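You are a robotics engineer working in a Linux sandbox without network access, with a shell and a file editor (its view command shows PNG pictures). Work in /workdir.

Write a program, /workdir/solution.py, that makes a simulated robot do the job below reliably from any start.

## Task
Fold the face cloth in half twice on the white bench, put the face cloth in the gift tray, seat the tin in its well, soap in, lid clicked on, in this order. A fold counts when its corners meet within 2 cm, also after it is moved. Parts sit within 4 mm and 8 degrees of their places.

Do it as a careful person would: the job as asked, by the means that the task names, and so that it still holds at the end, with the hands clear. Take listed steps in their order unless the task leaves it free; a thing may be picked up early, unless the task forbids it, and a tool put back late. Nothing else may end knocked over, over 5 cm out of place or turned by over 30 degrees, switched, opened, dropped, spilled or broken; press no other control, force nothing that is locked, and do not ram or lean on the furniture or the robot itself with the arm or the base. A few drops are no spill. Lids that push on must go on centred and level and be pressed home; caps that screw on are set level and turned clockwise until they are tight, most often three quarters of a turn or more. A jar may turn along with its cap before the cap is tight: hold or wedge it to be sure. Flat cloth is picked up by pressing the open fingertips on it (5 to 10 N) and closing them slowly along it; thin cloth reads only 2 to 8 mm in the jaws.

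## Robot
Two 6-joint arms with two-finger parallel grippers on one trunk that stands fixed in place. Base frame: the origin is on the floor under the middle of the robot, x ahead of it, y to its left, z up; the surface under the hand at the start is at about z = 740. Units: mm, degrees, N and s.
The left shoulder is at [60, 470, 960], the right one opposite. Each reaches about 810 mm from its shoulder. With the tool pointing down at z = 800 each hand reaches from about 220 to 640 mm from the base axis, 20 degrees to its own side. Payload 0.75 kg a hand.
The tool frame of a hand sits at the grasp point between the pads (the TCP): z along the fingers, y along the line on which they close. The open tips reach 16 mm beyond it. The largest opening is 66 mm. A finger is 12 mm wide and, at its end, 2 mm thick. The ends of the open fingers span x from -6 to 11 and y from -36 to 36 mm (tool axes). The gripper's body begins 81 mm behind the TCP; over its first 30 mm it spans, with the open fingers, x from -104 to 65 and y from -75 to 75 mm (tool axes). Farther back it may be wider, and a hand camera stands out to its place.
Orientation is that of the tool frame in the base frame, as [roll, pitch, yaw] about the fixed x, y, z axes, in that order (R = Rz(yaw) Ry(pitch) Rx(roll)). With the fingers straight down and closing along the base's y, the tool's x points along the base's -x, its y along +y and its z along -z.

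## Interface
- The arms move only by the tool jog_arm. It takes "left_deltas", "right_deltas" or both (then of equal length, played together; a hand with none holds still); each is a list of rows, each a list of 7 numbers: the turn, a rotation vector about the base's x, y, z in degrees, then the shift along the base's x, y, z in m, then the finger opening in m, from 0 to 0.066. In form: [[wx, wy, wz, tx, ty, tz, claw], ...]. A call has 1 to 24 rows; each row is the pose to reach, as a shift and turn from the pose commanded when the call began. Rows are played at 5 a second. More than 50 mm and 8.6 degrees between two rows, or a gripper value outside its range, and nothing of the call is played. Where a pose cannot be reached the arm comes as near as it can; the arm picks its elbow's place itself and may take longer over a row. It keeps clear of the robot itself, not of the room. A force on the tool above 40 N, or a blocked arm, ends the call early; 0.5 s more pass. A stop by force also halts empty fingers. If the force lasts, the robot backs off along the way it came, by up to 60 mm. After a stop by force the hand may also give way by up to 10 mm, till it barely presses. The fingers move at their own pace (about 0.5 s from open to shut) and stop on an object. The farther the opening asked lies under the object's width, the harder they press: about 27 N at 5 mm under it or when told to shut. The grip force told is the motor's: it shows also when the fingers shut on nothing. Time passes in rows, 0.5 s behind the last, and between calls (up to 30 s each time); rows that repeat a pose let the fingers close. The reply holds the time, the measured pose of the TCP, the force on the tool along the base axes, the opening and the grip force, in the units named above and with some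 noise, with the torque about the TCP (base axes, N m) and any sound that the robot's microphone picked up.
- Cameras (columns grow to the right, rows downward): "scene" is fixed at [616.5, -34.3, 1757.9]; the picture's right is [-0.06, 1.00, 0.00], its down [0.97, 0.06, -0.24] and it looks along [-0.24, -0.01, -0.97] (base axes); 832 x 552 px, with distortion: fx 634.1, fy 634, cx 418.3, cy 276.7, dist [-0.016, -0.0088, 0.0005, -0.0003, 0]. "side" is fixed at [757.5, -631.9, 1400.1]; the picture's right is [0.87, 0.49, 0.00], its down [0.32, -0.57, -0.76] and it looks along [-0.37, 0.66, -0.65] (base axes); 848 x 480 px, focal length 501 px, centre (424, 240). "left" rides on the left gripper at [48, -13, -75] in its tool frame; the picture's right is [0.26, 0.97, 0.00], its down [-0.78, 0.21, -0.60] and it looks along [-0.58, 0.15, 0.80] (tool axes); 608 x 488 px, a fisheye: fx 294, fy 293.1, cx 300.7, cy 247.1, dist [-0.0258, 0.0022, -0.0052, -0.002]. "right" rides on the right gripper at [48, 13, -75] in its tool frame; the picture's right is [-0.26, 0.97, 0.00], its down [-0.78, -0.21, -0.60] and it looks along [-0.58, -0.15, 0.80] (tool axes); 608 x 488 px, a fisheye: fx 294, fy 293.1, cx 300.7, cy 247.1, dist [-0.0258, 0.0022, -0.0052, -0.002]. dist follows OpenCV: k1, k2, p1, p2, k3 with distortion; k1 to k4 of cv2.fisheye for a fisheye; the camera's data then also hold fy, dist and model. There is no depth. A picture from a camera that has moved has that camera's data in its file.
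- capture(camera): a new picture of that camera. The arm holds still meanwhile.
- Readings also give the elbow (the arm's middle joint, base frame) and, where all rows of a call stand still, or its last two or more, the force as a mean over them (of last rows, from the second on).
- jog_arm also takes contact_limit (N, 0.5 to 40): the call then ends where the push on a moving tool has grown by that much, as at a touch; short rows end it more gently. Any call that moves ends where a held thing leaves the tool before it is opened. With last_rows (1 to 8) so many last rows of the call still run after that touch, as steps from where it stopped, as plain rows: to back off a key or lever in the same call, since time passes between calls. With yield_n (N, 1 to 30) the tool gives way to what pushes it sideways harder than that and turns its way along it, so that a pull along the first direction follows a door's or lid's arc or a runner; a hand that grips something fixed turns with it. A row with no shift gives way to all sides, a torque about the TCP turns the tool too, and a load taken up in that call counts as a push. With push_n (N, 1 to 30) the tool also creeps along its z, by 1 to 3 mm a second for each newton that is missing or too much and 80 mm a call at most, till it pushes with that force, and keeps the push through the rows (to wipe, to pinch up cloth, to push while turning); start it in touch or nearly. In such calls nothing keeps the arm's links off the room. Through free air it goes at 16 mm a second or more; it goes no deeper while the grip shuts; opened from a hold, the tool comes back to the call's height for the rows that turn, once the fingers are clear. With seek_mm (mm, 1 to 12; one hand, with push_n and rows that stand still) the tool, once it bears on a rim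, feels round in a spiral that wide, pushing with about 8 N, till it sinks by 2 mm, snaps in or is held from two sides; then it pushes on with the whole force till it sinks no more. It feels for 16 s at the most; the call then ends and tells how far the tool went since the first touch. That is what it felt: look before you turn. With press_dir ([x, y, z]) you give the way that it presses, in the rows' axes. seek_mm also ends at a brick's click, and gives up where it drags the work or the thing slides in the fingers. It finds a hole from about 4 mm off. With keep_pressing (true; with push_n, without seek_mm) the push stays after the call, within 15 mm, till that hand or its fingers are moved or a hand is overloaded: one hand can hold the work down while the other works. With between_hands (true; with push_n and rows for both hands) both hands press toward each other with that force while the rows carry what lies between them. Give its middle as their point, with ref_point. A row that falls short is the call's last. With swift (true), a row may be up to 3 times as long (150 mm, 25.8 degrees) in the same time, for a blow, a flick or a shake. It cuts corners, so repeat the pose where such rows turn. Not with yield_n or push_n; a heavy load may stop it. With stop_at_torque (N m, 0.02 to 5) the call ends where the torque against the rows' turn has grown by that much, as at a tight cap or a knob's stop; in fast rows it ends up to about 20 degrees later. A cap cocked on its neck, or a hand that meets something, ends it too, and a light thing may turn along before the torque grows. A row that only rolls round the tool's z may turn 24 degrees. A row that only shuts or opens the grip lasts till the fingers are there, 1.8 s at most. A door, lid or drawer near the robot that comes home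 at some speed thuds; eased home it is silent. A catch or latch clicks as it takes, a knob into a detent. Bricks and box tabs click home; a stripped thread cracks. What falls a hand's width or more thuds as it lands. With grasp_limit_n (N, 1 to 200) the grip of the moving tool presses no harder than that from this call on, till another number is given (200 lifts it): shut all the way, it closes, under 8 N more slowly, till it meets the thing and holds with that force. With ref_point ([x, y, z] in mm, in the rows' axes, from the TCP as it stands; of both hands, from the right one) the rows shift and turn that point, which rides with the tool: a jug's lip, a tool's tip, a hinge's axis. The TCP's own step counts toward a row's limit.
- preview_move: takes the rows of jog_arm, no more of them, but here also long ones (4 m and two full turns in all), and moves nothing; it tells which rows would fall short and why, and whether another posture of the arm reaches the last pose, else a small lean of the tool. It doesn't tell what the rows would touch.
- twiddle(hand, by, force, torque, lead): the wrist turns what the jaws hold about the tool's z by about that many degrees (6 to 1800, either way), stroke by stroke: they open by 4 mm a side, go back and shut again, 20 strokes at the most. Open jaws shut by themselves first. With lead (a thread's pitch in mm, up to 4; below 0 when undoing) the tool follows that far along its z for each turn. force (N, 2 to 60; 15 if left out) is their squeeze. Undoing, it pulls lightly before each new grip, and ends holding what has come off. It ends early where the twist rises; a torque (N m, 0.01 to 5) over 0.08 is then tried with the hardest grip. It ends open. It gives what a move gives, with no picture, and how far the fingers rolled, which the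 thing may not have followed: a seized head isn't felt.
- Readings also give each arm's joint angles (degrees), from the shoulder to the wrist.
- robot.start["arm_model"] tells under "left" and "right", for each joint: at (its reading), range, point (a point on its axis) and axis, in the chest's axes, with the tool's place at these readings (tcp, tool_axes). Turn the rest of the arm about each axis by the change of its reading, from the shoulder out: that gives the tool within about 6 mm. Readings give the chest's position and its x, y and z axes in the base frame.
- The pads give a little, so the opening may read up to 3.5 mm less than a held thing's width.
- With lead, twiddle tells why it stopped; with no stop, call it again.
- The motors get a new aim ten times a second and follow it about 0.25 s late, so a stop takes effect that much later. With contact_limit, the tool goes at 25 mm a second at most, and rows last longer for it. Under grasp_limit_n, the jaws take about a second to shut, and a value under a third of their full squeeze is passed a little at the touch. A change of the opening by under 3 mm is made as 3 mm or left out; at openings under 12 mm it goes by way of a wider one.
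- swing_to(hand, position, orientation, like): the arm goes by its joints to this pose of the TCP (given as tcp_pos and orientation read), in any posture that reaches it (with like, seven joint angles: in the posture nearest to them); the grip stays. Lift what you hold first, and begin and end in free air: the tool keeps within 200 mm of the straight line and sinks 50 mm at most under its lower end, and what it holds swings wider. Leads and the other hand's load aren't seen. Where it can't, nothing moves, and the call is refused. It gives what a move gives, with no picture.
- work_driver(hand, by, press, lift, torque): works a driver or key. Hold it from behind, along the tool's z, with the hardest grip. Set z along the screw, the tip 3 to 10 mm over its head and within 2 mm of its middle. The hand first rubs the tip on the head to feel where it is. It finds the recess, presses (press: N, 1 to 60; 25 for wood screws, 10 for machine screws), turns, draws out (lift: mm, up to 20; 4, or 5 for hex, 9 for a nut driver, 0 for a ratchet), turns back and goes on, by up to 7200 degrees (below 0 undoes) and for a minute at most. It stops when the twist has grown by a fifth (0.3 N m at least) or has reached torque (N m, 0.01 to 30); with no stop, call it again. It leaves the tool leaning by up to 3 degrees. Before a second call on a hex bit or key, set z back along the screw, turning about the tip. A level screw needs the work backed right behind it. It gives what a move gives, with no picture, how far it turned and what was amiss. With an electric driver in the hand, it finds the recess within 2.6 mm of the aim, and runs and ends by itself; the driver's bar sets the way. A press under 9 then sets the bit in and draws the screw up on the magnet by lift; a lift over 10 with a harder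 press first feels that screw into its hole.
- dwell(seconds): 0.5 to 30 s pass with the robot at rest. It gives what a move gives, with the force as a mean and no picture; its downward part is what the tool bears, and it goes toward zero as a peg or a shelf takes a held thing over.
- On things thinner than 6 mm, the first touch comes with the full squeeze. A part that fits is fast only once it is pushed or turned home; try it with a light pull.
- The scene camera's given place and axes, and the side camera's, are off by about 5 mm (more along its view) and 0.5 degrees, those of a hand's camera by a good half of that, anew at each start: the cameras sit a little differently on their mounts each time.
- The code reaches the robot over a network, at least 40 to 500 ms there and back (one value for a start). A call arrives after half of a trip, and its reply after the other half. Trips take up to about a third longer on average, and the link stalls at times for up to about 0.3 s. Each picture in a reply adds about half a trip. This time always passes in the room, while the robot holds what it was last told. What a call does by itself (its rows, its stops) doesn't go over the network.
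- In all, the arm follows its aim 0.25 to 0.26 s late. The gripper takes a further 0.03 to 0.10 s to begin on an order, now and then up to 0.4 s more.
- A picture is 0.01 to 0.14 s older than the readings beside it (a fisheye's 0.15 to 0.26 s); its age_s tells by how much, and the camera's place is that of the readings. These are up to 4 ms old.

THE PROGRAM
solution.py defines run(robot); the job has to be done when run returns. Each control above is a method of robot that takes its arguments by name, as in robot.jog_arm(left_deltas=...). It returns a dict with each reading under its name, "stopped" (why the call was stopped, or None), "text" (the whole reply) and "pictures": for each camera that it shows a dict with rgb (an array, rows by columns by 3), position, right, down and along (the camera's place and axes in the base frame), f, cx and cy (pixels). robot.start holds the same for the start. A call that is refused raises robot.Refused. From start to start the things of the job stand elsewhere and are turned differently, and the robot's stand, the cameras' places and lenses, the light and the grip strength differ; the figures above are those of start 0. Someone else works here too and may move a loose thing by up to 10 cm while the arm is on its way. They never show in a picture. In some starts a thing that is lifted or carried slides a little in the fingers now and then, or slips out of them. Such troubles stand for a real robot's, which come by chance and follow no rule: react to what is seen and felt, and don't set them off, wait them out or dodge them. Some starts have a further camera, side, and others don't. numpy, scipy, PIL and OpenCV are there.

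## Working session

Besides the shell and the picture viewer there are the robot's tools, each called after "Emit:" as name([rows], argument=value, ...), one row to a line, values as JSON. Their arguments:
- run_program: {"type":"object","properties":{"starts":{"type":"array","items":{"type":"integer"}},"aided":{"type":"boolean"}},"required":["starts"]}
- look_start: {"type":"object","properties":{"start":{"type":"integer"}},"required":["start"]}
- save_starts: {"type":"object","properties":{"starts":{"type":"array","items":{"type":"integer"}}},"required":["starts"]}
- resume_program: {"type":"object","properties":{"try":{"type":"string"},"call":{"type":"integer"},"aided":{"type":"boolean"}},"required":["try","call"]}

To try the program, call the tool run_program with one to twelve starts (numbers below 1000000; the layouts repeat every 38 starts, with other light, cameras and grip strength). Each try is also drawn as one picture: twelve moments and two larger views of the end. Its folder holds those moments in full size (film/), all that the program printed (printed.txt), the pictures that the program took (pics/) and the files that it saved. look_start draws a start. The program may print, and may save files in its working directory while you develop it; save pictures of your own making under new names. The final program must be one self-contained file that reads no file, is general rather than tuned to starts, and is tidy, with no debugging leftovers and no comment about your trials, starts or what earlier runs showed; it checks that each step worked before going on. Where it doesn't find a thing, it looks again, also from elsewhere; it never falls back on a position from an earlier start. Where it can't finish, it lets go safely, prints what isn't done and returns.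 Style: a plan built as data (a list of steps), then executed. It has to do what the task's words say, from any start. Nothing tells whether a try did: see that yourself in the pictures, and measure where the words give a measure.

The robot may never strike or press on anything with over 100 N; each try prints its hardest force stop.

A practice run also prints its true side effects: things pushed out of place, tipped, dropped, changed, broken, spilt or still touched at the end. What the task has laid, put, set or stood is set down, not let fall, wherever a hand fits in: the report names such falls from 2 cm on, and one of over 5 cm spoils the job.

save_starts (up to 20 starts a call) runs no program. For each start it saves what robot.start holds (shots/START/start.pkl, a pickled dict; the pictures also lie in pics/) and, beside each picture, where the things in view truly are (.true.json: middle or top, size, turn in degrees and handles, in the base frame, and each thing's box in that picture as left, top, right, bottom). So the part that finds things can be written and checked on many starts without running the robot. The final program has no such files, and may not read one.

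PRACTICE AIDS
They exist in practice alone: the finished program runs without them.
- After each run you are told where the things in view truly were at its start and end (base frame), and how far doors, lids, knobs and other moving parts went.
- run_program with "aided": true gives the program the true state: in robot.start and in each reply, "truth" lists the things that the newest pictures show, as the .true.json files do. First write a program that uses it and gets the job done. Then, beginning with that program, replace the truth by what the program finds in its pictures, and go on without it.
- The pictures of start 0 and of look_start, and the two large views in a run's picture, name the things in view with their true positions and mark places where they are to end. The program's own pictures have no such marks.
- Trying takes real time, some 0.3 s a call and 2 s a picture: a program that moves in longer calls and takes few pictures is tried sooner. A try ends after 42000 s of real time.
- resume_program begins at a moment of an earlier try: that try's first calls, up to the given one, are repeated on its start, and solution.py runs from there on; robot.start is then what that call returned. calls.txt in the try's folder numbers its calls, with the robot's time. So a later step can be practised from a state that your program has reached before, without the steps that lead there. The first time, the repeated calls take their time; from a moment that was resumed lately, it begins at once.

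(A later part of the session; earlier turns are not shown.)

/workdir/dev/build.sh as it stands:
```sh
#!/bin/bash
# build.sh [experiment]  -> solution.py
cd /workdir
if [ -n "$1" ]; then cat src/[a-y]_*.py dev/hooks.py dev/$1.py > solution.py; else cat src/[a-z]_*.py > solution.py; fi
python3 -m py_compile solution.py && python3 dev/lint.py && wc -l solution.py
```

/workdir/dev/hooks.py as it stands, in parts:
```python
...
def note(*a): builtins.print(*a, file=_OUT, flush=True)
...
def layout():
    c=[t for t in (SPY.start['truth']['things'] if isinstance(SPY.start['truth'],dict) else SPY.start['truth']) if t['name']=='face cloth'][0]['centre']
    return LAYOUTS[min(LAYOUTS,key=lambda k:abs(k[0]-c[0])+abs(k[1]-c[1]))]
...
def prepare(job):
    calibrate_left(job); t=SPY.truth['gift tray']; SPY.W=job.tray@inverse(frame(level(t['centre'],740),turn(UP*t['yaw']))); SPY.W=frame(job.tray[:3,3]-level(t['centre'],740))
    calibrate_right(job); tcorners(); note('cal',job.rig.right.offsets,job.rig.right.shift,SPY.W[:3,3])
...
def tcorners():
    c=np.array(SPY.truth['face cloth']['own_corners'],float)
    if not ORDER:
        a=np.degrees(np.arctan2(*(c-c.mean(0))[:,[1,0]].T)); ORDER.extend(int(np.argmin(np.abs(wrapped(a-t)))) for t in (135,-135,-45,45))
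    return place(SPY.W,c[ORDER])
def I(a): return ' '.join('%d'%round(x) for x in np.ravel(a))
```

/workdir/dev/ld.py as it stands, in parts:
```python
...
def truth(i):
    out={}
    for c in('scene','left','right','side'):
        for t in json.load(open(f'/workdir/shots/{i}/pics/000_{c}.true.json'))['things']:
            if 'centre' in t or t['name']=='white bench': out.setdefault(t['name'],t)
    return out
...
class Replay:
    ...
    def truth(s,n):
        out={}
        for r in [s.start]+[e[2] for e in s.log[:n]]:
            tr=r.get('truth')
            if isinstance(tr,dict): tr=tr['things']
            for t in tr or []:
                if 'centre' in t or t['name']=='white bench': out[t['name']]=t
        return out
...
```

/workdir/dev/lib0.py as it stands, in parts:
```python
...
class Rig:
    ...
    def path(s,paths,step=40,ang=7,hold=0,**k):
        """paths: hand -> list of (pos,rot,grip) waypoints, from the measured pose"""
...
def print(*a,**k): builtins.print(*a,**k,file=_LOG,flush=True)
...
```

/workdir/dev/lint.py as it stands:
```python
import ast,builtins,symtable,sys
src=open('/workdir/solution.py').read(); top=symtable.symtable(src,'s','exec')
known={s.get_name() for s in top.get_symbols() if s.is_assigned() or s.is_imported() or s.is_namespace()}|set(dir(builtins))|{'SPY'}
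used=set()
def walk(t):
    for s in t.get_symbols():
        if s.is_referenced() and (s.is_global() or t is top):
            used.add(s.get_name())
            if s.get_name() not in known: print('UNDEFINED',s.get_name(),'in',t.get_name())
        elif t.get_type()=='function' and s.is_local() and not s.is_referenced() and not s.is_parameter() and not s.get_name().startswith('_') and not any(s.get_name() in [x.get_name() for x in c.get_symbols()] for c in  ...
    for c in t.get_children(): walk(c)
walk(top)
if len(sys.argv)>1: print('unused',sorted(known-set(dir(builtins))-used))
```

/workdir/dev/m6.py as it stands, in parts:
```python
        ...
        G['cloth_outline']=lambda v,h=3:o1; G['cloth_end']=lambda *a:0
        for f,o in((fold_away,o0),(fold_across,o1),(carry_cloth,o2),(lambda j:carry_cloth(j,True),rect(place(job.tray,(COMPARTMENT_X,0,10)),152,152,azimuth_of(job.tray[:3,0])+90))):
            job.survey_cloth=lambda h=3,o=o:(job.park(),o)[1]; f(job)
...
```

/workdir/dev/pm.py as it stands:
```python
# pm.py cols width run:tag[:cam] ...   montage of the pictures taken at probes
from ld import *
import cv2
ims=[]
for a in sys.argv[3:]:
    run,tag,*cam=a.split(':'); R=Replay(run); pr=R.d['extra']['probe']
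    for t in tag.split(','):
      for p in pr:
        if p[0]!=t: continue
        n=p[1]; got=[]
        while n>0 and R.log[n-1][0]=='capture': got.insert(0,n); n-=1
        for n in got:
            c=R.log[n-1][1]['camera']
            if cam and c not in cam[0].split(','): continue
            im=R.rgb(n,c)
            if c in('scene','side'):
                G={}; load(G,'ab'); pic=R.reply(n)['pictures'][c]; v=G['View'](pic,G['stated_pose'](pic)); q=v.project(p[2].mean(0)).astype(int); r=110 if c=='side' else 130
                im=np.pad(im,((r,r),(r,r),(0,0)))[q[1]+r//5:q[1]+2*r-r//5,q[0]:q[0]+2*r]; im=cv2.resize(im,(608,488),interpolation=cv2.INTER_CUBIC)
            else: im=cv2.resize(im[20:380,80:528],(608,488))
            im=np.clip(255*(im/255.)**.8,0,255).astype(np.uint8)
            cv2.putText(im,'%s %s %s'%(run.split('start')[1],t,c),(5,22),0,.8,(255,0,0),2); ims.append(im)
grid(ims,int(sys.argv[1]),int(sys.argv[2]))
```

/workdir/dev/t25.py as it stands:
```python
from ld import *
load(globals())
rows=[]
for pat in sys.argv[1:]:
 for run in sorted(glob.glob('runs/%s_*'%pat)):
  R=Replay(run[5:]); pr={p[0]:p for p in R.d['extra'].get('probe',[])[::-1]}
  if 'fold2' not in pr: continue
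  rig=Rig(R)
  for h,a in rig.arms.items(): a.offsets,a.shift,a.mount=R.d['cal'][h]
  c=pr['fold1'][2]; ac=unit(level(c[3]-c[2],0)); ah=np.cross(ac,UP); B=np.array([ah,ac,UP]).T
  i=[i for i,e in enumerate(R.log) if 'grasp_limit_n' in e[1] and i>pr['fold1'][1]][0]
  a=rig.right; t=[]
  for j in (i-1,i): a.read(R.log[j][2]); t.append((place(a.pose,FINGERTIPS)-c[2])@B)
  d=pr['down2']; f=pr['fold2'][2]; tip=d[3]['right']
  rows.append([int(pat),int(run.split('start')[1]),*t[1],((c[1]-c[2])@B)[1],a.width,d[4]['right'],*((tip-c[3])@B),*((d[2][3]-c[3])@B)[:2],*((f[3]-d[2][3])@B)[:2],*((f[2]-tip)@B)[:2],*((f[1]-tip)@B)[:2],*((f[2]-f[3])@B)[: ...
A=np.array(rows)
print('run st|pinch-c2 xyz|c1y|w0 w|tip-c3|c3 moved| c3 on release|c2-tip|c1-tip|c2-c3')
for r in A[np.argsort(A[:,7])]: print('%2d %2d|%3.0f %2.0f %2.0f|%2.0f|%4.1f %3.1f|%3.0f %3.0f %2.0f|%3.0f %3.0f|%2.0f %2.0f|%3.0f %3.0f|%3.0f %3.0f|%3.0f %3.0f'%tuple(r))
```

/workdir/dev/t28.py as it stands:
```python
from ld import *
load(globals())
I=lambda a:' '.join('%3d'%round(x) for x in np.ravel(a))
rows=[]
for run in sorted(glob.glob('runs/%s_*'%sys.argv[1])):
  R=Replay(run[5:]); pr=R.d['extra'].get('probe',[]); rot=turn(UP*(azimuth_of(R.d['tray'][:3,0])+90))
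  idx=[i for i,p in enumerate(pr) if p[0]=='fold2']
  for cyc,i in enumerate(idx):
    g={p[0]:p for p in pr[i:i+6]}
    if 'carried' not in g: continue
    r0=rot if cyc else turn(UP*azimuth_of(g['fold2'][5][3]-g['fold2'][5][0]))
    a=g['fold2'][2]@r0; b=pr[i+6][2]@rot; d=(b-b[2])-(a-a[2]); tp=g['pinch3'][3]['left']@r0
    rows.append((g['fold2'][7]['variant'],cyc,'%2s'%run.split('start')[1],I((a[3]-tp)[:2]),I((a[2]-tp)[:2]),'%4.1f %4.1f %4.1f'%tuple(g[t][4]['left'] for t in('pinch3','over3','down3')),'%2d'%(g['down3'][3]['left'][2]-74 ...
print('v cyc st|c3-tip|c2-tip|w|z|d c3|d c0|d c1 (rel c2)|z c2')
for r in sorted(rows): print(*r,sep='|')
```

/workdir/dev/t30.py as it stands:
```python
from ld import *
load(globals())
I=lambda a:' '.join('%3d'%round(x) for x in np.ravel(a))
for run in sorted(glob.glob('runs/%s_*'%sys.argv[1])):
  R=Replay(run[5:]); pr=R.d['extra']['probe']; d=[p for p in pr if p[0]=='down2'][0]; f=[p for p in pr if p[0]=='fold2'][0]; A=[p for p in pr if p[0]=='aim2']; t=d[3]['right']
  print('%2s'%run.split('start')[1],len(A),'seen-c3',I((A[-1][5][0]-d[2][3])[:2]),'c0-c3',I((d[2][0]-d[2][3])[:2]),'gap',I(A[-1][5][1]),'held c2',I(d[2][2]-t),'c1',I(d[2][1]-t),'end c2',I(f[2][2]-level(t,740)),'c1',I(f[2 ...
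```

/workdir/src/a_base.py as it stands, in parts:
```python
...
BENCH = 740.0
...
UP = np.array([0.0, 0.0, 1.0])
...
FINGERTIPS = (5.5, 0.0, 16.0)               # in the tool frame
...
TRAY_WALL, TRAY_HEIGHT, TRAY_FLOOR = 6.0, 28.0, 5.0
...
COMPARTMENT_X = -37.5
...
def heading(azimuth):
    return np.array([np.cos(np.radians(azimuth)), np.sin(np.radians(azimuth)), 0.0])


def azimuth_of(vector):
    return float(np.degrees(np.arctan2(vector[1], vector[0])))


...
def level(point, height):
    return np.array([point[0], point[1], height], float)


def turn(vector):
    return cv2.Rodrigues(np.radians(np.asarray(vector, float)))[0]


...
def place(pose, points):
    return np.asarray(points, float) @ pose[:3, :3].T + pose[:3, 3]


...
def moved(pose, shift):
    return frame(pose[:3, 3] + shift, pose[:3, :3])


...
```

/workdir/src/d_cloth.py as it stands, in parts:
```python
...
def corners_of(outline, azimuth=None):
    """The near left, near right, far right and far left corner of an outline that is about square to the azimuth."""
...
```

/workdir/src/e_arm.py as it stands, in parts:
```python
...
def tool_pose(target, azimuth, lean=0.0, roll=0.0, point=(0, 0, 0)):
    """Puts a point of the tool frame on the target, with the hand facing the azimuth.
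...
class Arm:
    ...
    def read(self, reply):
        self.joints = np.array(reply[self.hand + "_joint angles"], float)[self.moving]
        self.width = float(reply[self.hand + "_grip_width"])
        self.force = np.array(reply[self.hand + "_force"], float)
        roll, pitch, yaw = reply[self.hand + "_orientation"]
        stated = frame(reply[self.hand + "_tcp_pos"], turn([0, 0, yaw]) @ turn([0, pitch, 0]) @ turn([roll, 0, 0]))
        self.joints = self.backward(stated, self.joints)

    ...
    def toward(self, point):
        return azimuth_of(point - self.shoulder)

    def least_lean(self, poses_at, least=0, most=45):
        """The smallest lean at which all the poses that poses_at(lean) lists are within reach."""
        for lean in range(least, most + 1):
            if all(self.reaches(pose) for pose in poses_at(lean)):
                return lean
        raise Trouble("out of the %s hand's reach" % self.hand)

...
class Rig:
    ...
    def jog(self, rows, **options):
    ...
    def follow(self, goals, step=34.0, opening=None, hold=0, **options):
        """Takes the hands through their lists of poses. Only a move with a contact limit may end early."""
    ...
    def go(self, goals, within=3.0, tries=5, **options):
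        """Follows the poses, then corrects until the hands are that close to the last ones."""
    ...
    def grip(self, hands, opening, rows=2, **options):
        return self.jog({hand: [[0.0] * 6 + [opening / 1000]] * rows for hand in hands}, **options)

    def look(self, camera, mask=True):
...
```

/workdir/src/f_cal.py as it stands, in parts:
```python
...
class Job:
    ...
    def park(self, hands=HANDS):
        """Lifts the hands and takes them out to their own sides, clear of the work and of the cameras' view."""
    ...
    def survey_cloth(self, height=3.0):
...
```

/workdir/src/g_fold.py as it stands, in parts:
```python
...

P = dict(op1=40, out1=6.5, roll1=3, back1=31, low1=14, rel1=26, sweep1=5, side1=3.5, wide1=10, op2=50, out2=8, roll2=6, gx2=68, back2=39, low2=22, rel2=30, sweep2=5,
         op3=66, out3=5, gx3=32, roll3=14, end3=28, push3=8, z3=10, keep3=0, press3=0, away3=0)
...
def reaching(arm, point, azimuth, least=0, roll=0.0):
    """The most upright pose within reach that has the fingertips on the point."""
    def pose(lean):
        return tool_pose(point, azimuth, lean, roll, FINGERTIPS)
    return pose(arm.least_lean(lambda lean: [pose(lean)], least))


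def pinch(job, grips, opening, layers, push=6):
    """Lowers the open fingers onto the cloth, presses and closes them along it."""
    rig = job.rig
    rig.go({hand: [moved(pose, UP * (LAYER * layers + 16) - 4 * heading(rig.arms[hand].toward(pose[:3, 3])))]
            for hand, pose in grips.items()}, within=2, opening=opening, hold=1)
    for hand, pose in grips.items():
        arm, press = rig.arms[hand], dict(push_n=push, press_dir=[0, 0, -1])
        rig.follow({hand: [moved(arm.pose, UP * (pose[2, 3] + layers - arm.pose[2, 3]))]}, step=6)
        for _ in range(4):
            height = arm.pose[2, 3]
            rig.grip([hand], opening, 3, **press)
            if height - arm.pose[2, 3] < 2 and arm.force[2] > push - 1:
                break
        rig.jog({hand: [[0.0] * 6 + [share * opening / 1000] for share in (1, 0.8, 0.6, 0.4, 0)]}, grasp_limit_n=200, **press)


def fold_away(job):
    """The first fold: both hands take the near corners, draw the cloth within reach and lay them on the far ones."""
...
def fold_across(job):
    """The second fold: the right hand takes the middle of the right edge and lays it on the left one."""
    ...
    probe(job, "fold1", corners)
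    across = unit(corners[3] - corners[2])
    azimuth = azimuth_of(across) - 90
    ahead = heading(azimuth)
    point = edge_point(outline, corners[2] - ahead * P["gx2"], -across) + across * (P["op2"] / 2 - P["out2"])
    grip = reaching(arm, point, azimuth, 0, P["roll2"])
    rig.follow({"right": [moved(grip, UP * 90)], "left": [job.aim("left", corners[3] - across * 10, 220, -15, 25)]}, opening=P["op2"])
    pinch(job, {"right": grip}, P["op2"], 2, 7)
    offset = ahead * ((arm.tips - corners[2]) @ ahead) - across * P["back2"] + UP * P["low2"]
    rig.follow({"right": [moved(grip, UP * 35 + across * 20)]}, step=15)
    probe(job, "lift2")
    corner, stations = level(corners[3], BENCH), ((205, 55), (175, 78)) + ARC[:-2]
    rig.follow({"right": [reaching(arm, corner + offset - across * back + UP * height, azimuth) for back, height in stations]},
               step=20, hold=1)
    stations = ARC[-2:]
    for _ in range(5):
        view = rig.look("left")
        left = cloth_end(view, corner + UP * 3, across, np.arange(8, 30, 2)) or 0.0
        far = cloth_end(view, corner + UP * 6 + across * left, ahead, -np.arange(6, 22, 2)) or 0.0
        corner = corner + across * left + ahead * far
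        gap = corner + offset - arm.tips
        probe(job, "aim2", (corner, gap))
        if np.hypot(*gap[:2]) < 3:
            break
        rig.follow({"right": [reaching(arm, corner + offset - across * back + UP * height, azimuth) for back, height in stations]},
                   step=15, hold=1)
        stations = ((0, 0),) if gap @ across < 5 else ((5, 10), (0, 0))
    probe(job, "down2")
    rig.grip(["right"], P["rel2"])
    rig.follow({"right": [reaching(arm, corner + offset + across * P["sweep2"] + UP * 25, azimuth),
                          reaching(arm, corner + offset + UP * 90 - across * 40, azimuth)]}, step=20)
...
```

```bash
cd /workdir; python3 - <<'E'
s=open('src/g_fold.py').read()
s=s.replace('out1=6.5, roll1=3, back1=31','out1=7, roll1=3, back1=37').replace('side1=3.5','side1=8').replace('back2=39','back2=35, shift2=-3')
s=s.replace(''' - 4 * heading(rig.arms[hand].toward(pose[:3, 3])))]''',''')]''')
s=s.replace('''ahead * ((arm.tips - corners[2]) @ ahead) -''','''ahead * ((arm.tips - corners[2]) @ ahead + P["shift2"]) -''')
s=s.replace('if np.hypot(*gap[:2]) < 3:','if np.hypot(*gap[:2]) < 3.5:').replace('''    for _ in range(5):
        view = rig.look("left")''','''    for _ in range(4):
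        view = rig.look("left")''')
open('src/g_fold.py','w').write(s)
E
cat > dev/x7.py <<'E'
def probe(job,tag,data=None):
    rig=job.rig
    for c in {'down1':['left','right'],'pinch3':['left'],'over3':['left','scene'],'down3':['left']}.get(tag,[]): rig.look(c)
    c=tcorners(); tips={h:a.tips for h,a in rig.arms.items()}
    SPY.extra.setdefault('probe',[]).append((tag,len(SPY.log),c,tips,{h:a.width for h,a in rig.arms.items()},data,SPY.truth['face cloth']['top_z'],dict(P)))
    note('##',tag,c.round().tolist(),tips,data)
    if tag=='fold1': print(tag,*[I((c[k]-c[3-k])[:2]) for k in (0,1)],sep='|',end=' ')
    if tag in('fold2','end'): print(*[I((c[k]-c[3])[:2]) for k in (0,1,2)],'=%d'%np.linalg.norm(c[:,None,:2]-c[:,:2],axis=2).max(),sep='|',end=' ')
def pleat(job,again):
    rig,arm=job.rig,job.rig.left
    outline=job.survey_cloth(10.0+again*TRAY_FLOOR); yaw=azimuth_of(job.tray[:3,0])+90
    corners=corners_of(outline,yaw if again else None); probe(job,'fold2',corners)
    az=azimuth_of(corners[3]-corners[0]); centre=level(corners.mean(0),BENCH+again*TRAY_FLOOR+10)
    d=np.array([76-P['cx'],76-P['cy'],0.]); point=centre+turn(UP*az)@d
    goal=place(job.tray,(COMPARTMENT_X,0,TRAY_FLOOR+14))+turn(UP*yaw)@d*0.6; e=turn(UP*yaw)@d; top=110+np.linalg.norm(d)*1.3
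    st=[(point,az),(point+UP*50-turn(UP*az)@d*.2,az),(point+UP*top-turn(UP*az)@d*.2,az)]+[(goal-e*b+UP*h*top,yaw) for b,h in((1.5,1),(1.25,.68),(.8,.45),(.35,.24),(.1,.09),(0,0))]
    st=[(p,a+P['az']) for p,a in st]
    lean=arm.least_lean(lambda l:[tool_pose(*st[k],l,0,FINGERTIPS) for k in(0,-1)])
    grip,*path=[reaching(arm,*s,lean) for s in st]
    rig.follow({'left':[moved(grip,UP*90)]},opening=P['op3'])
    rig.go({'left':[moved(grip,UP*26)]},within=2,hold=1)
    press=dict(push_n=P['push3'],press_dir=[0,0,-1]); rig.follow({'left':[moved(arm.pose,UP*(grip[2,3]+3-arm.pose[2,3]))]},step=6)
    for _ in range(4):
        h=arm.pose[2,3]; rig.grip(['left'],P['op3'],3,**press)
        if h-arm.pose[2,3]<2 and arm.force[2]>P['push3']-1: break
    rig.jog({'left':[[0.]*6+[k*P['op3']/1000] for k in(1,.88,.76,.64,.52,.4,.2,0)]},grasp_limit_n=200,**press)
    probe(job,'pinch3')
    rig.follow({'left':path[:2]},step=15); rig.follow({'left':path[2:3]},step=22,hold=1); probe(job,'over3')
    rig.go({'left':path[3:]},within=2.5,tries=3,step=15,hold=1); probe(job,'down3',yaw)
    press=dict(push_n=P['press3'],press_dir=[0,0,-1]) if P['press3'] else {}
    w=arm.width; rig.jog({'left':[[0.]*6+[float(w+(P['op3']-w)*k)/1000] for k in(.1,.25,.4,.55,.7,.85,.999,.999)]},**press); probe(job,'open3')
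    rig.follow({'left':[moved(arm.pose,UP*30),moved(arm.pose,UP*100)]},step=20); job.park(); probe(job,'carried')
VARIANTS=[dict(cx=76,cy=76,az=0),dict(cx=40,cy=48,az=0),dict(cx=48,cy=48,az=-45),dict(cx=76,cy=76,az=-45,push3=14),dict(cx=76,cy=76,az=45),dict(cx=55,cy=55,az=45,push3=14)]
STARTS=[0,2,5,9,12,13,15,17,21,26,31,33]
def experiment(job):
    k=STARTS.index(layout()); P.update(press3=5); base=dict(P)
    prepare(job); fold_away(job); fold_across(job)
    for cycle in range(3):
        v=k%4 if cycle==0 else (k+2*cycle)%6; P.update(base); P.update(VARIANTS[v],variant=v); pleat(job,cycle>0)
    job.rig.look('scene'); probe(job,'end')
E
sed -e 's/(carry_cloth,o2),(lambda j:carry_cloth(j,True),/(lambda j:[(P.update(VARIANTS[v]),pleat(j,False)) for v in range(4)],o2),(lambda j:[(P.update(VARIANTS[v]),pleat(j,True)) for v in range(6)],/' dev/m6.py > dev/m7.py
dev/build.sh x7 && python3 dev/m7.py 0 2 5 9 12 13 15 17 21 26 31 33
```

```text
1119 solution.py
0:270,20  2:276,20  5:326,20  9:230,20  12:268,20  13:222,20  15:274,10  
 17 ['v/m7.py", line 19, in <lambda>', 'line 1097, in pleat'] Trouble: out of the left hand's reach
21:276,34  26:274,20  31:232,20  33:268,20  
```

Emit:
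run_program(starts=[0,2,5,9,12,13,15,17,21,26,31,33], aided=true)

```text
start 0: the program ran to its end; ended at 218 s after 125 calls; force stops 0; side effects: none; picture: runs/016_start0/film.png
truly, at the start (base frame, mm): face cloth middle [528.0, -172.0, 743.0], its own corners [[333.0, -66.0, 743.0], [420.0, -355.0, 743.0], [712.0, -274.0, 743.0], [626.0, 15.0, 743.0]], 100% lying open; white bench top [680.0, 190.0, 740.0], turned -90.0 degrees; gift tray top [572.0, 247.0, 745.0], turned -95.0 degrees; gift tray middle [569.0, 210.0, 754.0], turned -95.0 degrees; soap tin middle [330.0, 313.0, 760.0], turned -129.0 degrees; round soap middle [366.0, 205.0, 758.0], turned 90.0 degrees; soap tin lid middle [318.0, 130.0, 752.0], turned -172.0 degrees; tin board middle [366.0, 205.0, 743.0], turned -90.0 degrees; folded yellow t-shirt middle [504.0, 556.0, 775.0], turned -89.0 degrees
truly, at the end (base frame, mm): face cloth middle [572.0, 246.0, 763.0], its own corners [[643.0, 308.0, 749.0], [630.0, 326.0, 750.0], [634.0, 319.0, 758.0], [630.0, 281.0, 748.0]], 24% lying open; white bench top [680.0, 190.0, 740.0], turned -90.0 degrees; gift tray top [572.0, 247.0, 745.0], turned -95.0 degrees; gift tray middle [569.0, 210.0, 754.0], turned -95.0 degrees; soap tin middle [330.0, 313.0, 760.0], turned -129.0 degrees; round soap middle [366.0, 205.0, 758.0], turned 90.0 degrees; soap tin lid middle [318.0, 130.0, 752.0], turned -172.0 degrees; folded yellow t-shirt middle [504.0, 556.0, 775.0], turned -89.0 degrees; folded yellow t-shirt middle [521.0, 561.0, 755.0], turned -91.0 degrees; shirt board middle [510.0, 560.0, 743.0], turned -90.0 degrees; tin board middle [366.0, 205.0, 743.0], turned -90.0 degrees
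fold1|-1 2|-3 7 0 2|0 14|6 2|=14 12 35|13 49|13 39|=50 5 42|7 63|11 54|=63 13 27|0 45|4 38|=45

start 2: the program ran to its end; ended at 233 s after 129 calls; force stops 0; side effects: none; picture: runs/016_start2/film.png
truly, at the start (base frame, mm): face cloth middle [535.0, -55.0, 743.0], its own corners [[354.0, 73.0, 743.0], [406.0, -224.0, 743.0], [706.0, -178.0, 743.0], [654.0, 119.0, 743.0]], 100% lying open; white bench top [680.0, 290.0, 740.0], turned -90.0 degrees; gift tray top [560.0, 337.0, 745.0], turned -95.0 degrees; gift tray middle [557.0, 300.0, 754.0], turned -95.0 degrees; soap tin middle [366.0, 395.0, 760.0], turned 90.0 degrees; round soap middle [366.0, 305.0, 758.0], turned 90.0 degrees; soap tin lid middle [340.0, 192.0, 752.0], turned 126.0 degrees; tin board middle [366.0, 305.0, 743.0], turned -90.0 degrees; folded yellow t-shirt middle [503.0, 656.0, 775.0], turned -89.0 degrees; folded yellow t-shirt middle [520.0, 661.0, 755.0], turned -91.0 degrees; shirt board middle [510.0, 660.0, 743.0], turned -90.0 degrees
truly, at the end (base frame, mm): face cloth middle [544.0, 329.0, 763.0], its own corners [[623.0, 390.0, 762.0], [621.0, 398.0, 765.0], [623.0, 385.0, 778.0], [621.0, 378.0, 752.0]], 24% lying open; white bench top [680.0, 290.0, 740.0], turned -90.0 degrees; gift tray top [560.0, 337.0, 745.0], turned -95.0 degrees; gift tray middle [557.0, 300.0, 754.0], turned -95.0 degrees; soap tin middle [366.0, 395.0, 760.0], turned 90.0 degrees; round soap middle [366.0, 305.0, 758.0], turned 90.0 degrees; soap tin lid middle [340.0, 192.0, 752.0], turned 126.0 degrees; tin board middle [366.0, 305.0, 743.0], turned -90.0 degrees; folded yellow t-shirt middle [503.0, 656.0, 775.0], turned -89.0 degrees; folded yellow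 t-shirt middle [520.0, 661.0, 755.0], turned -91.0 degrees; shirt board middle [510.0, 660.0, 743.0], turned -90.0 degrees
fold1|-5 6|-1 6 -3 4|-2 7|0 -5|=12 4 -3|4 -1|4 -11|=11 3 4|2 10|3 -5|=15 2 12|0 20|2 7|=20

start 5: the program ran to its end; ended at 207 s after 130 calls; force stops 0; side effects: none; picture: runs/016_start5/film.png
truly, at the start (base frame, mm): face cloth middle [569.0, -114.0, 743.0], its own corners [[411.0, 41.0, 743.0], [414.0, -261.0, 743.0], [718.0, -263.0, 743.0], [714.0, 39.0, 743.0]], 100% lying open; white bench top [730.0, 290.0, 740.0], turned -90.0 degrees; gift tray top [622.0, 327.0, 745.0], turned -88.0 degrees; gift tray middle [623.0, 290.0, 754.0], turned -88.0 degrees; soap tin middle [409.0, 383.0, 760.0], turned 87.0 degrees; round soap middle [404.0, 293.0, 758.0], turned 87.0 degrees; soap tin lid middle [399.0, 203.0, 752.0], turned 87.0 degrees; tin board middle [404.0, 293.0, 743.0], turned -93.0 degrees
truly, at the end (base frame, mm): face cloth middle [615.0, 328.0, 764.0], its own corners [[640.0, 329.0, 754.0], [669.0, 407.0, 748.0], [675.0, 411.0, 755.0], [636.0, 391.0, 748.0]], 26% lying open; white bench top [730.0, 290.0, 740.0], turned -90.0 degrees; gift tray top [622.0, 327.0, 745.0], turned -88.0 degrees; gift tray middle [623.0, 290.0, 754.0], turned -88.0 degrees; soap tin middle [409.0, 383.0, 760.0], turned 87.0 degrees; round soap middle [404.0, 293.0, 758.0], turned 87.0 degrees; soap tin lid middle [399.0, 203.0, 752.0], turned 87.0 degrees; tin board middle [404.0, 293.0, 743.0], turned -93.0 degrees; folded yellow t-shirt middle [553.0, 656.0, 775.0], turned -89.0 degrees; folded yellow t-shirt middle [570.0, 661.0, 755.0], turned -91.0 degrees; shirt board middle [560.0, 660.0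, 743.0], turned -90.0 degrees
fold1|-2 6|0 7 0 4|-5 19|-3 7|=19 -70 9|-8 64|-11 57|=82 -4 -50|39 1|44 -4|=66 4 -62|33 16|39 20|=89

start 9: the program ran to its end; ended at 213 s after 119 calls; force stops 0; side effects: none; picture: runs/016_start9/film.png
truly, at the start (base frame, mm): face cloth middle [456.0, -69.0, 743.0], its own corners [[299.0, 87.0, 743.0], [300.0, -215.0, 743.0], [604.0, -219.0, 743.0], [602.0, 83.0, 743.0]], 100% lying open; white bench top [630.0, 290.0, 740.0], turned -90.0 degrees; gift tray top [520.0, 356.0, 745.0], turned -91.0 degrees; gift tray middle [519.0, 318.0, 754.0], turned -91.0 degrees; soap tin middle [289.0, 445.0, 759.0], turned -29.0 degrees; round soap middle [316.0, 305.0, 758.0], turned 90.0 degrees; soap tin lid middle [274.0, 185.0, 751.0], turned -123.0 degrees; tin board middle [316.0, 305.0, 743.0], turned -90.0 degrees; folded yellow t-shirt middle [453.0, 656.0, 775.0], turned -89.0 degrees; folded yellow t-shirt middle [470.0, 661.0, 755.0], turned -91.0 degrees; shirt board middle [460.0, 660.0, 743.0], turned -90.0 degrees
truly, at the end (base frame, mm): face cloth middle [503.0, 340.0, 764.0], its own corners [[516.0, 357.0, 748.0], [483.0, 346.0, 773.0], [601.0, 427.0, 751.0], [562.0, 321.0, 748.0]], 29% lying open; white bench top [630.0, 290.0, 740.0], turned -90.0 degrees; gift tray top [520.0, 356.0, 745.0], turned -91.0 degrees; gift tray middle [520.0, 318.0, 754.0], turned -91.0 degrees; soap tin middle [289.0, 445.0, 759.0], turned -29.0 degrees; round soap middle [316.0, 305.0, 758.0], turned 90.0 degrees; soap tin lid middle [274.0, 185.0, 751.0], turned -123.0 degrees; folded yellow t-shirt middle [453.0, 656.0, 775.0], turned -89.0 degrees; tin board middle [316.0, 305.0,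 743.0], turned -90.0 degrees; folded yellow t-shirt middle [470.0, 661.0, 755.0], turned -91.0 degrees; shirt board middle [460.0, 660.0, 743.0], turned -90.0 degrees
fold1|-8 8|-1 10 -7 6|-3 24|0 16|=24 -99 -24|-83 34|-34 49|=101 -73 -11|-35 51|3 110|=142 -46 36|-79 25|39 106|=143

start 12: the program ran to its end; ended at 237 s after 132 calls; force stops 0; side effects: none; picture: runs/016_start12/film.png
truly, at the start (base frame, mm): face cloth middle [496.0, -126.0, 743.0], its own corners [[314.0, 1.0, 743.0], [368.0, -296.0, 743.0], [668.0, -248.0, 743.0], [614.0, 49.0, 743.0]], 100% lying open; white bench top [680.0, 240.0, 740.0], turned -90.0 degrees; gift tray top [584.0, 296.0, 745.0], turned -96.0 degrees; gift tray middle [580.0, 259.0, 754.0], turned -96.0 degrees; soap tin middle [366.0, 345.0, 760.0], turned 90.0 degrees; round soap middle [366.0, 255.0, 758.0], turned 90.0 degrees; soap tin lid middle [332.0, 175.0, 752.0], turned -69.0 degrees; tin board middle [366.0, 255.0, 743.0], turned -90.0 degrees; folded yellow t-shirt middle [504.0, 606.0, 775.0], turned -89.0 degrees; folded yellow t-shirt middle [521.0, 611.0, 755.0], turned -91.0 degrees; shirt board middle [510.0, 610.0, 743.0], turned -90.0 degrees
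truly, at the end (base frame, mm): face cloth middle [572.0, 273.0, 761.0], its own corners [[596.0, 309.0, 753.0], [618.0, 318.0, 753.0], [634.0, 326.0, 749.0], [660.0, 309.0, 748.0]], 28% lying open; white bench top [680.0, 240.0, 740.0], turned -90.0 degrees; gift tray top [584.0, 296.0, 745.0], turned -96.0 degrees; gift tray middle [580.0, 259.0, 754.0], turned -96.0 degrees; soap tin middle [366.0, 345.0, 760.0], turned 90.0 degrees; round soap middle [366.0, 255.0, 758.0], turned 90.0 degrees; soap tin lid middle [332.0, 175.0, 752.0], turned -69.0 degrees; folded yellow t-shirt middle [504.0, 606.0, 775.0], turned -89.0 degrees; folded yellow t-shirt middle [521.0, 611.0, 755.0], turned -91.0 degrees; shirt board middle [510.0, 610.0, 743.0], turned -90.0 degrees; tin board middle [366.0, 255.0, 743.0], turned -90.0 degrees
fold1|-1 4|-3 6 -1 4|-10 25|-5 15|=26 18 53|14 59|19 61|=63 22 65|17 81|24 66|=82 -64 0|-42 9|-26 17|=64

start 13: the program ran to its end; ended at 247 s after 130 calls; force stops 0; side effects: none; picture: runs/016_start13/film.png
truly, at the start (base frame, mm): face cloth middle [450.0, -85.0, 743.0], its own corners [[250.0, 11.0, 743.0], [351.0, -273.0, 743.0], [639.0, -177.0, 743.0], [538.0, 107.0, 743.0]], 100% lying open; white bench top [630.0, 290.0, 740.0], turned -90.0 degrees; gift tray top [538.0, 345.0, 745.0], turned -96.0 degrees; gift tray middle [534.0, 308.0, 754.0], turned -96.0 degrees; soap tin middle [283.0, 389.0, 760.0], turned 67.0 degrees; round soap middle [313.0, 313.0, 758.0], turned 89.0 degrees; soap tin lid middle [292.0, 196.0, 752.0], turned 141.0 degrees; tin board middle [313.0, 313.0, 743.0], turned -91.0 degrees; folded yellow t-shirt middle [453.0, 656.0, 775.0], turned -89.0 degrees
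truly, at the end (base frame, mm): face cloth middle [539.0, 343.0, 761.0], its own corners [[614.0, 427.0, 750.0], [535.0, 383.0, 759.0], [546.0, 362.0, 758.0], [618.0, 410.0, 750.0]], 26% lying open; white bench top [630.0, 290.0, 740.0], turned -90.0 degrees; gift tray top [539.0, 345.0, 745.0], turned -96.0 degrees; gift tray middle [534.0, 308.0, 754.0], turned -96.0 degrees; soap tin middle [283.0, 389.0, 760.0], turned 67.0 degrees; round soap middle [313.0, 313.0, 758.0], turned 89.0 degrees; soap tin lid middle [292.0, 196.0, 752.0], turned 141.0 degrees; tin board middle [313.0, 313.0, 743.0], turned -91.0 degrees; folded yellow t-shirt middle [453.0, 656.0, 775.0], turned -89.0 degrees; folded yellow t-shirt middle [470.0, 661.0, 755.0], turned -91.0 degrees; shirt board middle [460.0, 660.0, 743.0], turned -90.0 degrees
fold1|-4 7|1 9 -2 7|-11 27|-10 18|=29 5 11|2 35|2 28|=35 6 20|-5 40|2 31|=40 -4 17|-83 -27|-72 -48|=94

start 15: the program ran to its end; ended at 222 s after 137 calls; force stops 0; side effects: none; picture: runs/016_start15/film.png
truly, at the start (base frame, mm): face cloth middle [480.0, -226.0, 743.0], its own corners [[315.0, -78.0, 743.0], [332.0, -380.0, 743.0], [636.0, -368.0, 743.0], [618.0, -66.0, 743.0]], 100% lying open; white bench top [680.0, 190.0, 740.0], turned -90.0 degrees; gift tray top [572.0, 248.0, 745.0], turned -85.0 degrees; gift tray middle [575.0, 211.0, 754.0], turned -85.0 degrees; soap tin middle [332.0, 336.0, 760.0], turned -1.0 degrees; round soap middle [349.0, 231.0, 758.0], turned 88.0 degrees; soap tin lid middle [347.0, 141.0, 752.0], turned 88.0 degrees; tin board middle [349.0, 231.0, 743.0], turned -92.0 degrees; folded yellow t-shirt middle [503.0, 556.0, 775.0], turned -89.0 degrees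; folded yellow t-shirt middle [520.0, 561.0, 755.0], turned -91.0 degrees
truly, at the end (base frame, mm): face cloth middle [559.0, 233.0, 769.0], its own corners [[534.0, 174.0, 754.0], [531.0, 264.0, 748.0], [586.0, 243.0, 752.0], [523.0, 170.0, 750.0]], 23% lying open; white bench top [680.0, 190.0, 740.0], turned -90.0 degrees; gift tray top [572.0, 248.0, 745.0], turned -85.0 degrees; gift tray middle [575.0, 211.0, 754.0], turned -85.0 degrees; soap tin middle [332.0, 336.0, 760.0], turned -1.0 degrees; round soap middle [349.0, 231.0, 758.0], turned 88.0 degrees; soap tin lid middle [347.0, 141.0, 752.0], turned 88.0 degrees; folded yellow t-shirt middle [503.0, 556.0, 775.0], turned -89.0 degrees; folded yellow t-shirt middle [520.0, 561.0, 755.0], turned -91.0 degrees; shirt board middle [510.0, 560.0, 743.0], turned -90.0 degrees; tin board middle [349.0, 231.0, 743.0], turned -92.0 degrees
fold1|-2 6|-4 9 -1 4|-7 28|3 13|=28 9 17|42 258|55 240|=261 12 2|-17 118|4 121|=121 11 4|8 94|63 73|=96

start 17: the program ran to its end; ended at 215 s after 131 calls; force stops 0; side effects: none; picture: runs/016_start17/film.png
truly, at the start (base frame, mm): face cloth middle [486.0, -248.0, 743.0], its own corners [[281.0, -165.0, 743.0], [399.0, -442.0, 743.0], [681.0, -328.0, 743.0], [562.0, -51.0, 743.0]], 100% lying open; white bench top [630.0, 140.0, 740.0], turned -90.0 degrees; gift tray top [530.0, 193.0, 745.0], turned -90.0 degrees; gift tray middle [530.0, 156.0, 754.0], turned -90.0 degrees; soap tin middle [291.0, 289.0, 760.0], turned -168.0 degrees; round soap middle [316.0, 155.0, 758.0], turned 90.0 degrees; soap tin lid middle [300.0, 79.0, 752.0], turned -33.0 degrees; tin board middle [316.0, 155.0, 743.0], turned -90.0 degrees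; folded yellow t-shirt middle [454.0, 506.0, 775.0], turned -89.0 degrees; folded yellow t-shirt middle [471.0, 511.0, 755.0], turned -91.0 degrees; shirt board middle [460.0, 510.0, 743.0], turned -90.0 degrees
truly, at the end (base frame, mm): face cloth middle [532.0, 179.0, 763.0], its own corners [[545.0, 130.0, 753.0], [531.0, 220.0, 748.0], [583.0, 246.0, 764.0], [556.0, 106.0, 747.0]], 25% lying open; white bench top [630.0, 140.0, 740.0], turned -90.0 degrees; gift tray top [530.0, 193.0, 745.0], turned -90.0 degrees; gift tray middle [530.0, 156.0, 754.0], turned -90.0 degrees; soap tin middle [291.0, 289.0, 760.0], turned -168.0 degrees; round soap middle [316.0, 155.0, 758.0], turned 90.0 degrees; soap tin lid middle [300.0, 79.0, 752.0], turned -33.0 degrees; folded yellow t-shirt middle [454.0, 506.0, 775.0], turned -89.0 degrees; folded yellow t-shirt middle [471.0, 511.0, 755.0], turned -91.0 degrees; shirt board middle [460.0, 510.0, 743.0], turned -90.0 degrees; tin board middle [316.0, 155.0, 743.0], turned -90.0 degrees
fold1|-2 8|-1 11 0 7|-12 28|-7 18|=30 5 4|21 203|78 235|=247 14 14|-2 100|45 128|=135 -11 24|-25 114|27 140|=142

start 21: the program ran to its end; ended at 206 s after 129 calls; force stops 0; side effects: none; picture: runs/016_start21/film.png
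truly, at the start (base frame, mm): face cloth middle [504.0, -21.0, 743.0], its own corners [[371.0, 157.0, 743.0], [328.0, -142.0, 743.0], [628.0, -191.0, 743.0], [671.0, 108.0, 743.0]], 100% lying open; white bench top [680.0, 340.0, 740.0], turned -90.0 degrees; gift tray top [582.0, 378.0, 745.0], turned -105.0 degrees; gift tray middle [573.0, 342.0, 754.0], turned -105.0 degrees; soap tin middle [313.0, 427.0, 759.0], turned -143.0 degrees; round soap middle [361.0, 349.0, 758.0], turned 91.0 degrees; soap tin lid middle [306.0, 267.0, 751.0], turned -110.0 degrees; tin board middle [361.0, 349.0, 743.0], turned -89.0 degrees
truly, at the end (base frame, mm): face cloth middle [571.0, 367.0, 763.0], its own corners [[661.0, 390.0, 748.0], [661.0, 397.0, 748.0], [673.0, 414.0, 772.0], [500.0, 301.0, 748.0]], 27% lying open; white bench top [680.0, 340.0, 740.0], turned -90.0 degrees; gift tray top [582.0, 378.0, 745.0], turned -105.0 degrees; gift tray middle [573.0, 342.0, 754.0], turned -105.0 degrees; soap tin middle [313.0, 427.0, 759.0], turned -143.0 degrees; round soap middle [361.0, 349.0, 758.0], turned 91.0 degrees; soap tin lid middle [306.0, 267.0, 751.0], turned -110.0 degrees; tin board middle [361.0, 349.0, 743.0], turned -89.0 degrees; folded yellow t-shirt middle [503.0, 706.0, 775.0], turned -89.0 degrees; folded yellow t-shirt middle [520.0, 711.0, 755.0], turned -91.0 degrees; shirt board middle [510.0, 710.0, 743.0], turned -90.0 degrees
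fold1|-5 11|5 11 -3 10|-11 29|-15 19|=31 141 88|154 126|154 117|=198 150 133|154 146|158 131|=212 161 89|161 96|173 113|=206

start 26: the program ran to its end; ended at 221 s after 123 calls; force stops 0; side effects: none; picture: runs/016_start26/film.png
truly, at the start (base frame, mm): face cloth middle [521.0, -64.0, 743.0], its own corners [[360.0, 88.0, 743.0], [369.0, -214.0, 743.0], [673.0, -210.0, 743.0], [663.0, 92.0, 743.0]], 100% lying open; white bench top [680.0, 290.0, 740.0], turned -90.0 degrees; gift tray top [568.0, 325.0, 745.0], turned -91.0 degrees; gift tray middle [567.0, 288.0, 754.0], turned -91.0 degrees; soap tin middle [337.0, 445.0, 760.0], turned -170.0 degrees; round soap middle [355.0, 335.0, 758.0], turned 90.0 degrees; soap tin lid middle [335.0, 206.0, 752.0], turned -51.0 degrees; tin board middle [355.0, 335.0, 743.0], turned -90.0 degrees; folded yellow t-shirt middle [503.0, 656.0, 775.0], turned -89.0 degrees
truly, at the end (base frame, mm): face cloth middle [548.0, 323.0, 762.0], its own corners [[637.0, 343.0, 764.0], [635.0, 373.0, 748.0], [639.0, 361.0, 762.0], [611.0, 345.0, 748.0]], 24% lying open; white bench top [680.0, 290.0, 740.0], turned -90.0 degrees; gift tray top [568.0, 325.0, 745.0], turned -91.0 degrees; gift tray middle [567.0, 288.0, 754.0], turned -91.0 degrees; soap tin middle [337.0, 445.0, 760.0], turned -170.0 degrees; round soap middle [355.0, 335.0, 758.0], turned 90.0 degrees; soap tin lid middle [335.0, 206.0, 752.0], turned -51.0 degrees; tin board middle [355.0, 335.0, 743.0], turned -90.0 degrees; folded yellow t-shirt middle [503.0, 656.0, 775.0], turned -89.0 degrees; folded yellow t-shirt middle [520.0, 661.0, 755.0], turned -91.0 degrees; shirt board middle [510.0, 660.0, 743.0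], turned -90.0 degrees
fold1|-2 3|-1 6 -1 3|-4 23|-2 13|=23 7 6|4 33|2 21|=33 13 0|-3 31|1 20|=34 26 -2|24 28|28 16|=36

start 31: the program ran to its end; ended at 240 s after 125 calls; force stops 0; side effects: none; picture: runs/016_start31/film.png
truly, at the start (base frame, mm): face cloth middle [434.0, -138.0, 743.0], its own corners [[293.0, 33.0, 743.0], [265.0, -268.0, 743.0], [566.0, -302.0, 743.0], [594.0, -1.0, 743.0]], 100% lying open; white bench top [630.0, 240.0, 740.0], turned -90.0 degrees; gift tray top [518.0, 281.0, 745.0], turned -93.0 degrees; gift tray middle [516.0, 243.0, 754.0], turned -93.0 degrees; soap tin middle [284.0, 339.0, 760.0], turned 95.0 degrees; round soap middle [307.0, 265.0, 758.0], turned 86.0 degrees; soap tin lid middle [301.0, 175.0, 752.0], turned 86.0 degrees; tin board middle [307.0, 265.0, 743.0], turned -94.0 degrees; folded yellow t-shirt middle [453.0, 606.0, 775.0], turned -89.0 degrees; folded yellow t-shirt middle [470.0, 611.0, 755.0], turned -91.0 degrees; shirt board middle [460.0, 610.0, 743.0], turned -90.0 degrees
truly, at the end (base frame, mm): face cloth middle [511.0, 263.0, 760.0], its own corners [[541.0, 283.0, 762.0], [519.0, 304.0, 753.0], [555.0, 345.0, 748.0], [610.0, 297.0, 760.0]], 31% lying open; white bench top [630.0, 240.0, 740.0], turned -90.0 degrees; gift tray top [518.0, 281.0, 745.0], turned -93.0 degrees; gift tray middle [516.0, 243.0, 754.0], turned -93.0 degrees; soap tin middle [284.0, 339.0, 760.0], turned 95.0 degrees; round soap middle [307.0, 265.0, 758.0], turned 86.0 degrees; soap tin lid middle [301.0, 175.0, 752.0], turned 86.0 degrees; folded yellow t-shirt middle [453.0, 606.0, 775.0], turned -89.0 degrees; folded yellow t-shirt middle [470.0, 611.0, 755.0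], turned -91.0 degrees; shirt board middle [460.0, 610.0, 743.0], turned -90.0 degrees; tin board middle [307.0, 265.0, 743.0], turned -94.0 degrees
fold1|-1 5|-1 6 0 3|-17 30|-11 19|=34 -56 5|-56 18|-27 50|=58 9 27|-14 19|0 67|=67 -69 -14|-91 7|-55 48|=91

start 33: the program ran to its end; ended at 195 s after 124 calls; force stops 0; side effects: none; picture: runs/016_start33/film.png
truly, at the start (base frame, mm): face cloth middle [501.0, -93.0, 743.0], its own corners [[333.0, 51.0, 743.0], [356.0, -250.0, 743.0], [660.0, -232.0, 743.0], [635.0, 69.0, 743.0]], 100% lying open; white bench top [680.0, 290.0, 740.0], turned -90.0 degrees; gift tray top [561.0, 332.0, 745.0], turned -86.0 degrees; gift tray middle [564.0, 294.0, 754.0], turned -86.0 degrees; soap tin middle [341.0, 411.0, 760.0], turned -123.0 degrees; round soap middle [348.0, 309.0, 758.0], turned 87.0 degrees; soap tin lid middle [343.0, 219.0, 752.0], turned 87.0 degrees; tin board middle [348.0, 309.0, 743.0], turned -93.0 degrees; folded yellow t-shirt middle [504.0, 656.0, 775.0], turned -89.0 degrees; folded yellow t-shirt middle [521.0, 661.0, 755.0], turned -91.0 degrees; shirt board middle [510.0, 660.0, 743.0], turned -90.0 degrees
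truly, at the end (base frame, mm): face cloth middle [552.0, 323.0, 764.0], its own corners [[548.0, 325.0, 753.0], [560.0, 390.0, 750.0], [585.0, 367.0, 748.0], [557.0, 322.0, 759.0]], 26% lying open; white bench top [680.0, 290.0, 740.0], turned -90.0 degrees; gift tray top [561.0, 332.0, 745.0], turned -86.0 degrees; gift tray middle [564.0, 294.0, 754.0], turned -86.0 degrees; soap tin middle [341.0, 411.0, 760.0], turned -123.0 degrees; round soap middle [348.0, 309.0, 758.0], turned 87.0 degrees; soap tin lid middle [343.0, 219.0, 752.0], turned 87.0 degrees; tin board middle [348.0, 309.0, 743.0], turned -93.0 degrees; folded yellow t-shirt middle [504.0, 656.0, 775.0], turned -89.0 degrees; folded yellow t-shirt middle [521.0, 661.0, 755.0], turned -91.0 degrees; shirt board middle [510.0, 660.0, 743.0], turned -90.0 degrees
fold1|1 7|2 7 2 5|1 18|1 9|=18 -70 7|-67 80|-61 80|=104 -26 0|14 48|32 24|=62 -9 3|3 68|28 45|=68
```

```bash
cd /workdir; python3 dev/t28.py 016 | awk -F'|' '$2==0 || $3==" 2"'; python3 dev/t25.py 016; python3 dev/t30.py 016 | cut -d'|' -f1,2,9-; python3 dev/pm.py 4 330 016_start2:pinch3,over3:left 016_start13:pinch3:left 016_start26:pinch3:left
```

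```text
0|0| 0| 68  71| 74  73|18.2 16.4 16.4|19| -3 -38|  5  -4|  4  -2| 14
0|0|12| 76  61| 73  76|16.7 15.6 15.2|20|-16 -47| -3   3| -1 -13| 31
0|0|21| 84  56| 71  76|13.4 10.6 10.4|18|-131 -133|-16 -21| -7  -1| 18
1|0| 2| 40  51| 40  46|15.2 14.1 13.9|21| -5   6|  2  -1|  1  -2| 20
1|0|13| 43  27| 35  46|21.6 17.2 17.2|18| -7  -9| -2  -5| -1  -2| 21
1|0|26| 38  31| 36  44|19.4 16.5 16.5|20| -3  -8|  5  -5|  3   2| 11
2|0| 5| 53  34| 49  41|10.0  9.5  8.5|16|  7 -50|-63 -44|  6  -5| 12
2|0|15| 58  25| 62  38| 8.7  8.3  8.3|15|-71 -222|-60 -210| -3   3|  9
2|0|31| 54  25| 47  46|10.8 10.1 10.1|15| 22 -28|-34 -29|-23 -45|  3
3|0| 9| 67  65| 68  81| 9.9  9.4  9.1|17| 36 -32|-55 -65|-46 -25|  5
3|0|17| 76  60| 70  78|34.5  7.5  7.5|17|-81 -218|-76 -221|-52 -43|  7
3|0|33| 70  66| 71  75| 8.8  8.3  7.8|16| 58 -74|-14 -68| -6  -9|  3
3|1| 2| 63  59| 69  49|15.6 13.6 13.4|15|  2  -6|  0   1| -2   5| 20
5|2| 2| 38  39| 42  34|13.9 13.6 13.4|16|  2 -12|  0  -4| -1  -2| 33
run st|pinch-c2 xyz|c1y|w0 w|tip-c3|c3 moved| c3 on release|c2-tip|c1-tip|c2-c3
16 21|-67 24 -1|11| 8.3 5.6|-69 -49 17|  2 -20| 1  0| 57  48| 61  58|-15  19
16 26|-71 24 -0| 6| 7.8 5.9|-72 -32 15|  1 -17|-1 -1| 70  27| 68  37| -2  13
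16 33|-78 25  1| 7| 7.2 5.9|-77 -28 14|  1 -13|-1 -6| 78  18| 78  27|  1   9
16  0|-70 22  1| 7| 8.6 6.0|-67 -55 18|  1 -19| 1 -2| 75  36| 70  48|  6   2
16 15|-74 23  6| 9| 8.3 6.0|-61 -26 18|  8  -4| 1 -9| 73  26| 63  41|  3  13
16 31|-67 22 -1| 6| 7.9 6.1|-72 -33 15|  4 -13| 0  0| 65  39| 59  50|-10  19
16  2|-74 21  0| 6| 7.9 6.2|-72 -55 16|  1 -17|-1 -0| 72  33| 70  45|  0  -5
16  9|-73 23 -0|10| 7.8 6.2|-74 -29 15|  2 -15| 0  0| 76  30| 73  38| -0  16
16 12|-71 24  2| 6| 9.1 6.5|-69 -28 19|  4  -9| 0  0| 68  34| 64  44| -4  15
16  5|-76 27  1| 7| 9.5 6.5|-60 -27 12| 17 -13| 3 -13| 77   7| 75  19| -3   7
16 17|-69 23  4|11| 8.1 6.6|-62 -23 20| 13 -11| 0  0| 68  30| 64  40| -7  18
16 13|-71 23  2| 9| 9.5 6.9|-75 -29 14|  3 -14|-0 -3| 68  31| 67  40|-10  18
 0|2|held c2| 60 -23  29|c1| 58  27  36|end c2| 73  40  23|c1| 67  52  14
12|4|held c2| 56 -18  32|c1| 62  27  28|end c2| 67  37  22|c1| 62  47   9
13|2|held c2| 60 -24  19|c1| 64  24  33|end c2| 68  31  24|c1| 67  40   7
15|4|held c2| 68  -9  19|c1| 58  32  26|end c2| 72  27  25|c1| 62  42   6
17|4|held c2| 57 -27  15|c1| 61  17  33|end c2| 68  32  23|c1| 63  42  10
 2|2|held c2| 64 -14  30|c1| 65  28  28|end c2| 72  32  24|c1| 70  44  15
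21|2|held c2| 53 -27  18|c1| 58  31  33|end c2| 58  47  22|c1| 62  57   9
26|2|held c2| 60 -22  32|c1| 67  20  29|end c2| 71  25  22|c1| 69  35   9
31|2|held c2| 59 -17  21|c1| 58  28  38|end c2| 64  41  22|c1| 58  52   3
33|2|held c2| 61 -17  40|c1| 74  20  25|end c2| 78  16  21|c1| 78  25  12
 5|4|held c2| 61 -21  32|c1| 67  16  34|end c2| 77   9  24|c1| 75  21  12
 9|2|held c2| 62 -14  39|c1| 69  23  27|end c2| 76  29  21|c1| 73  37  11
```

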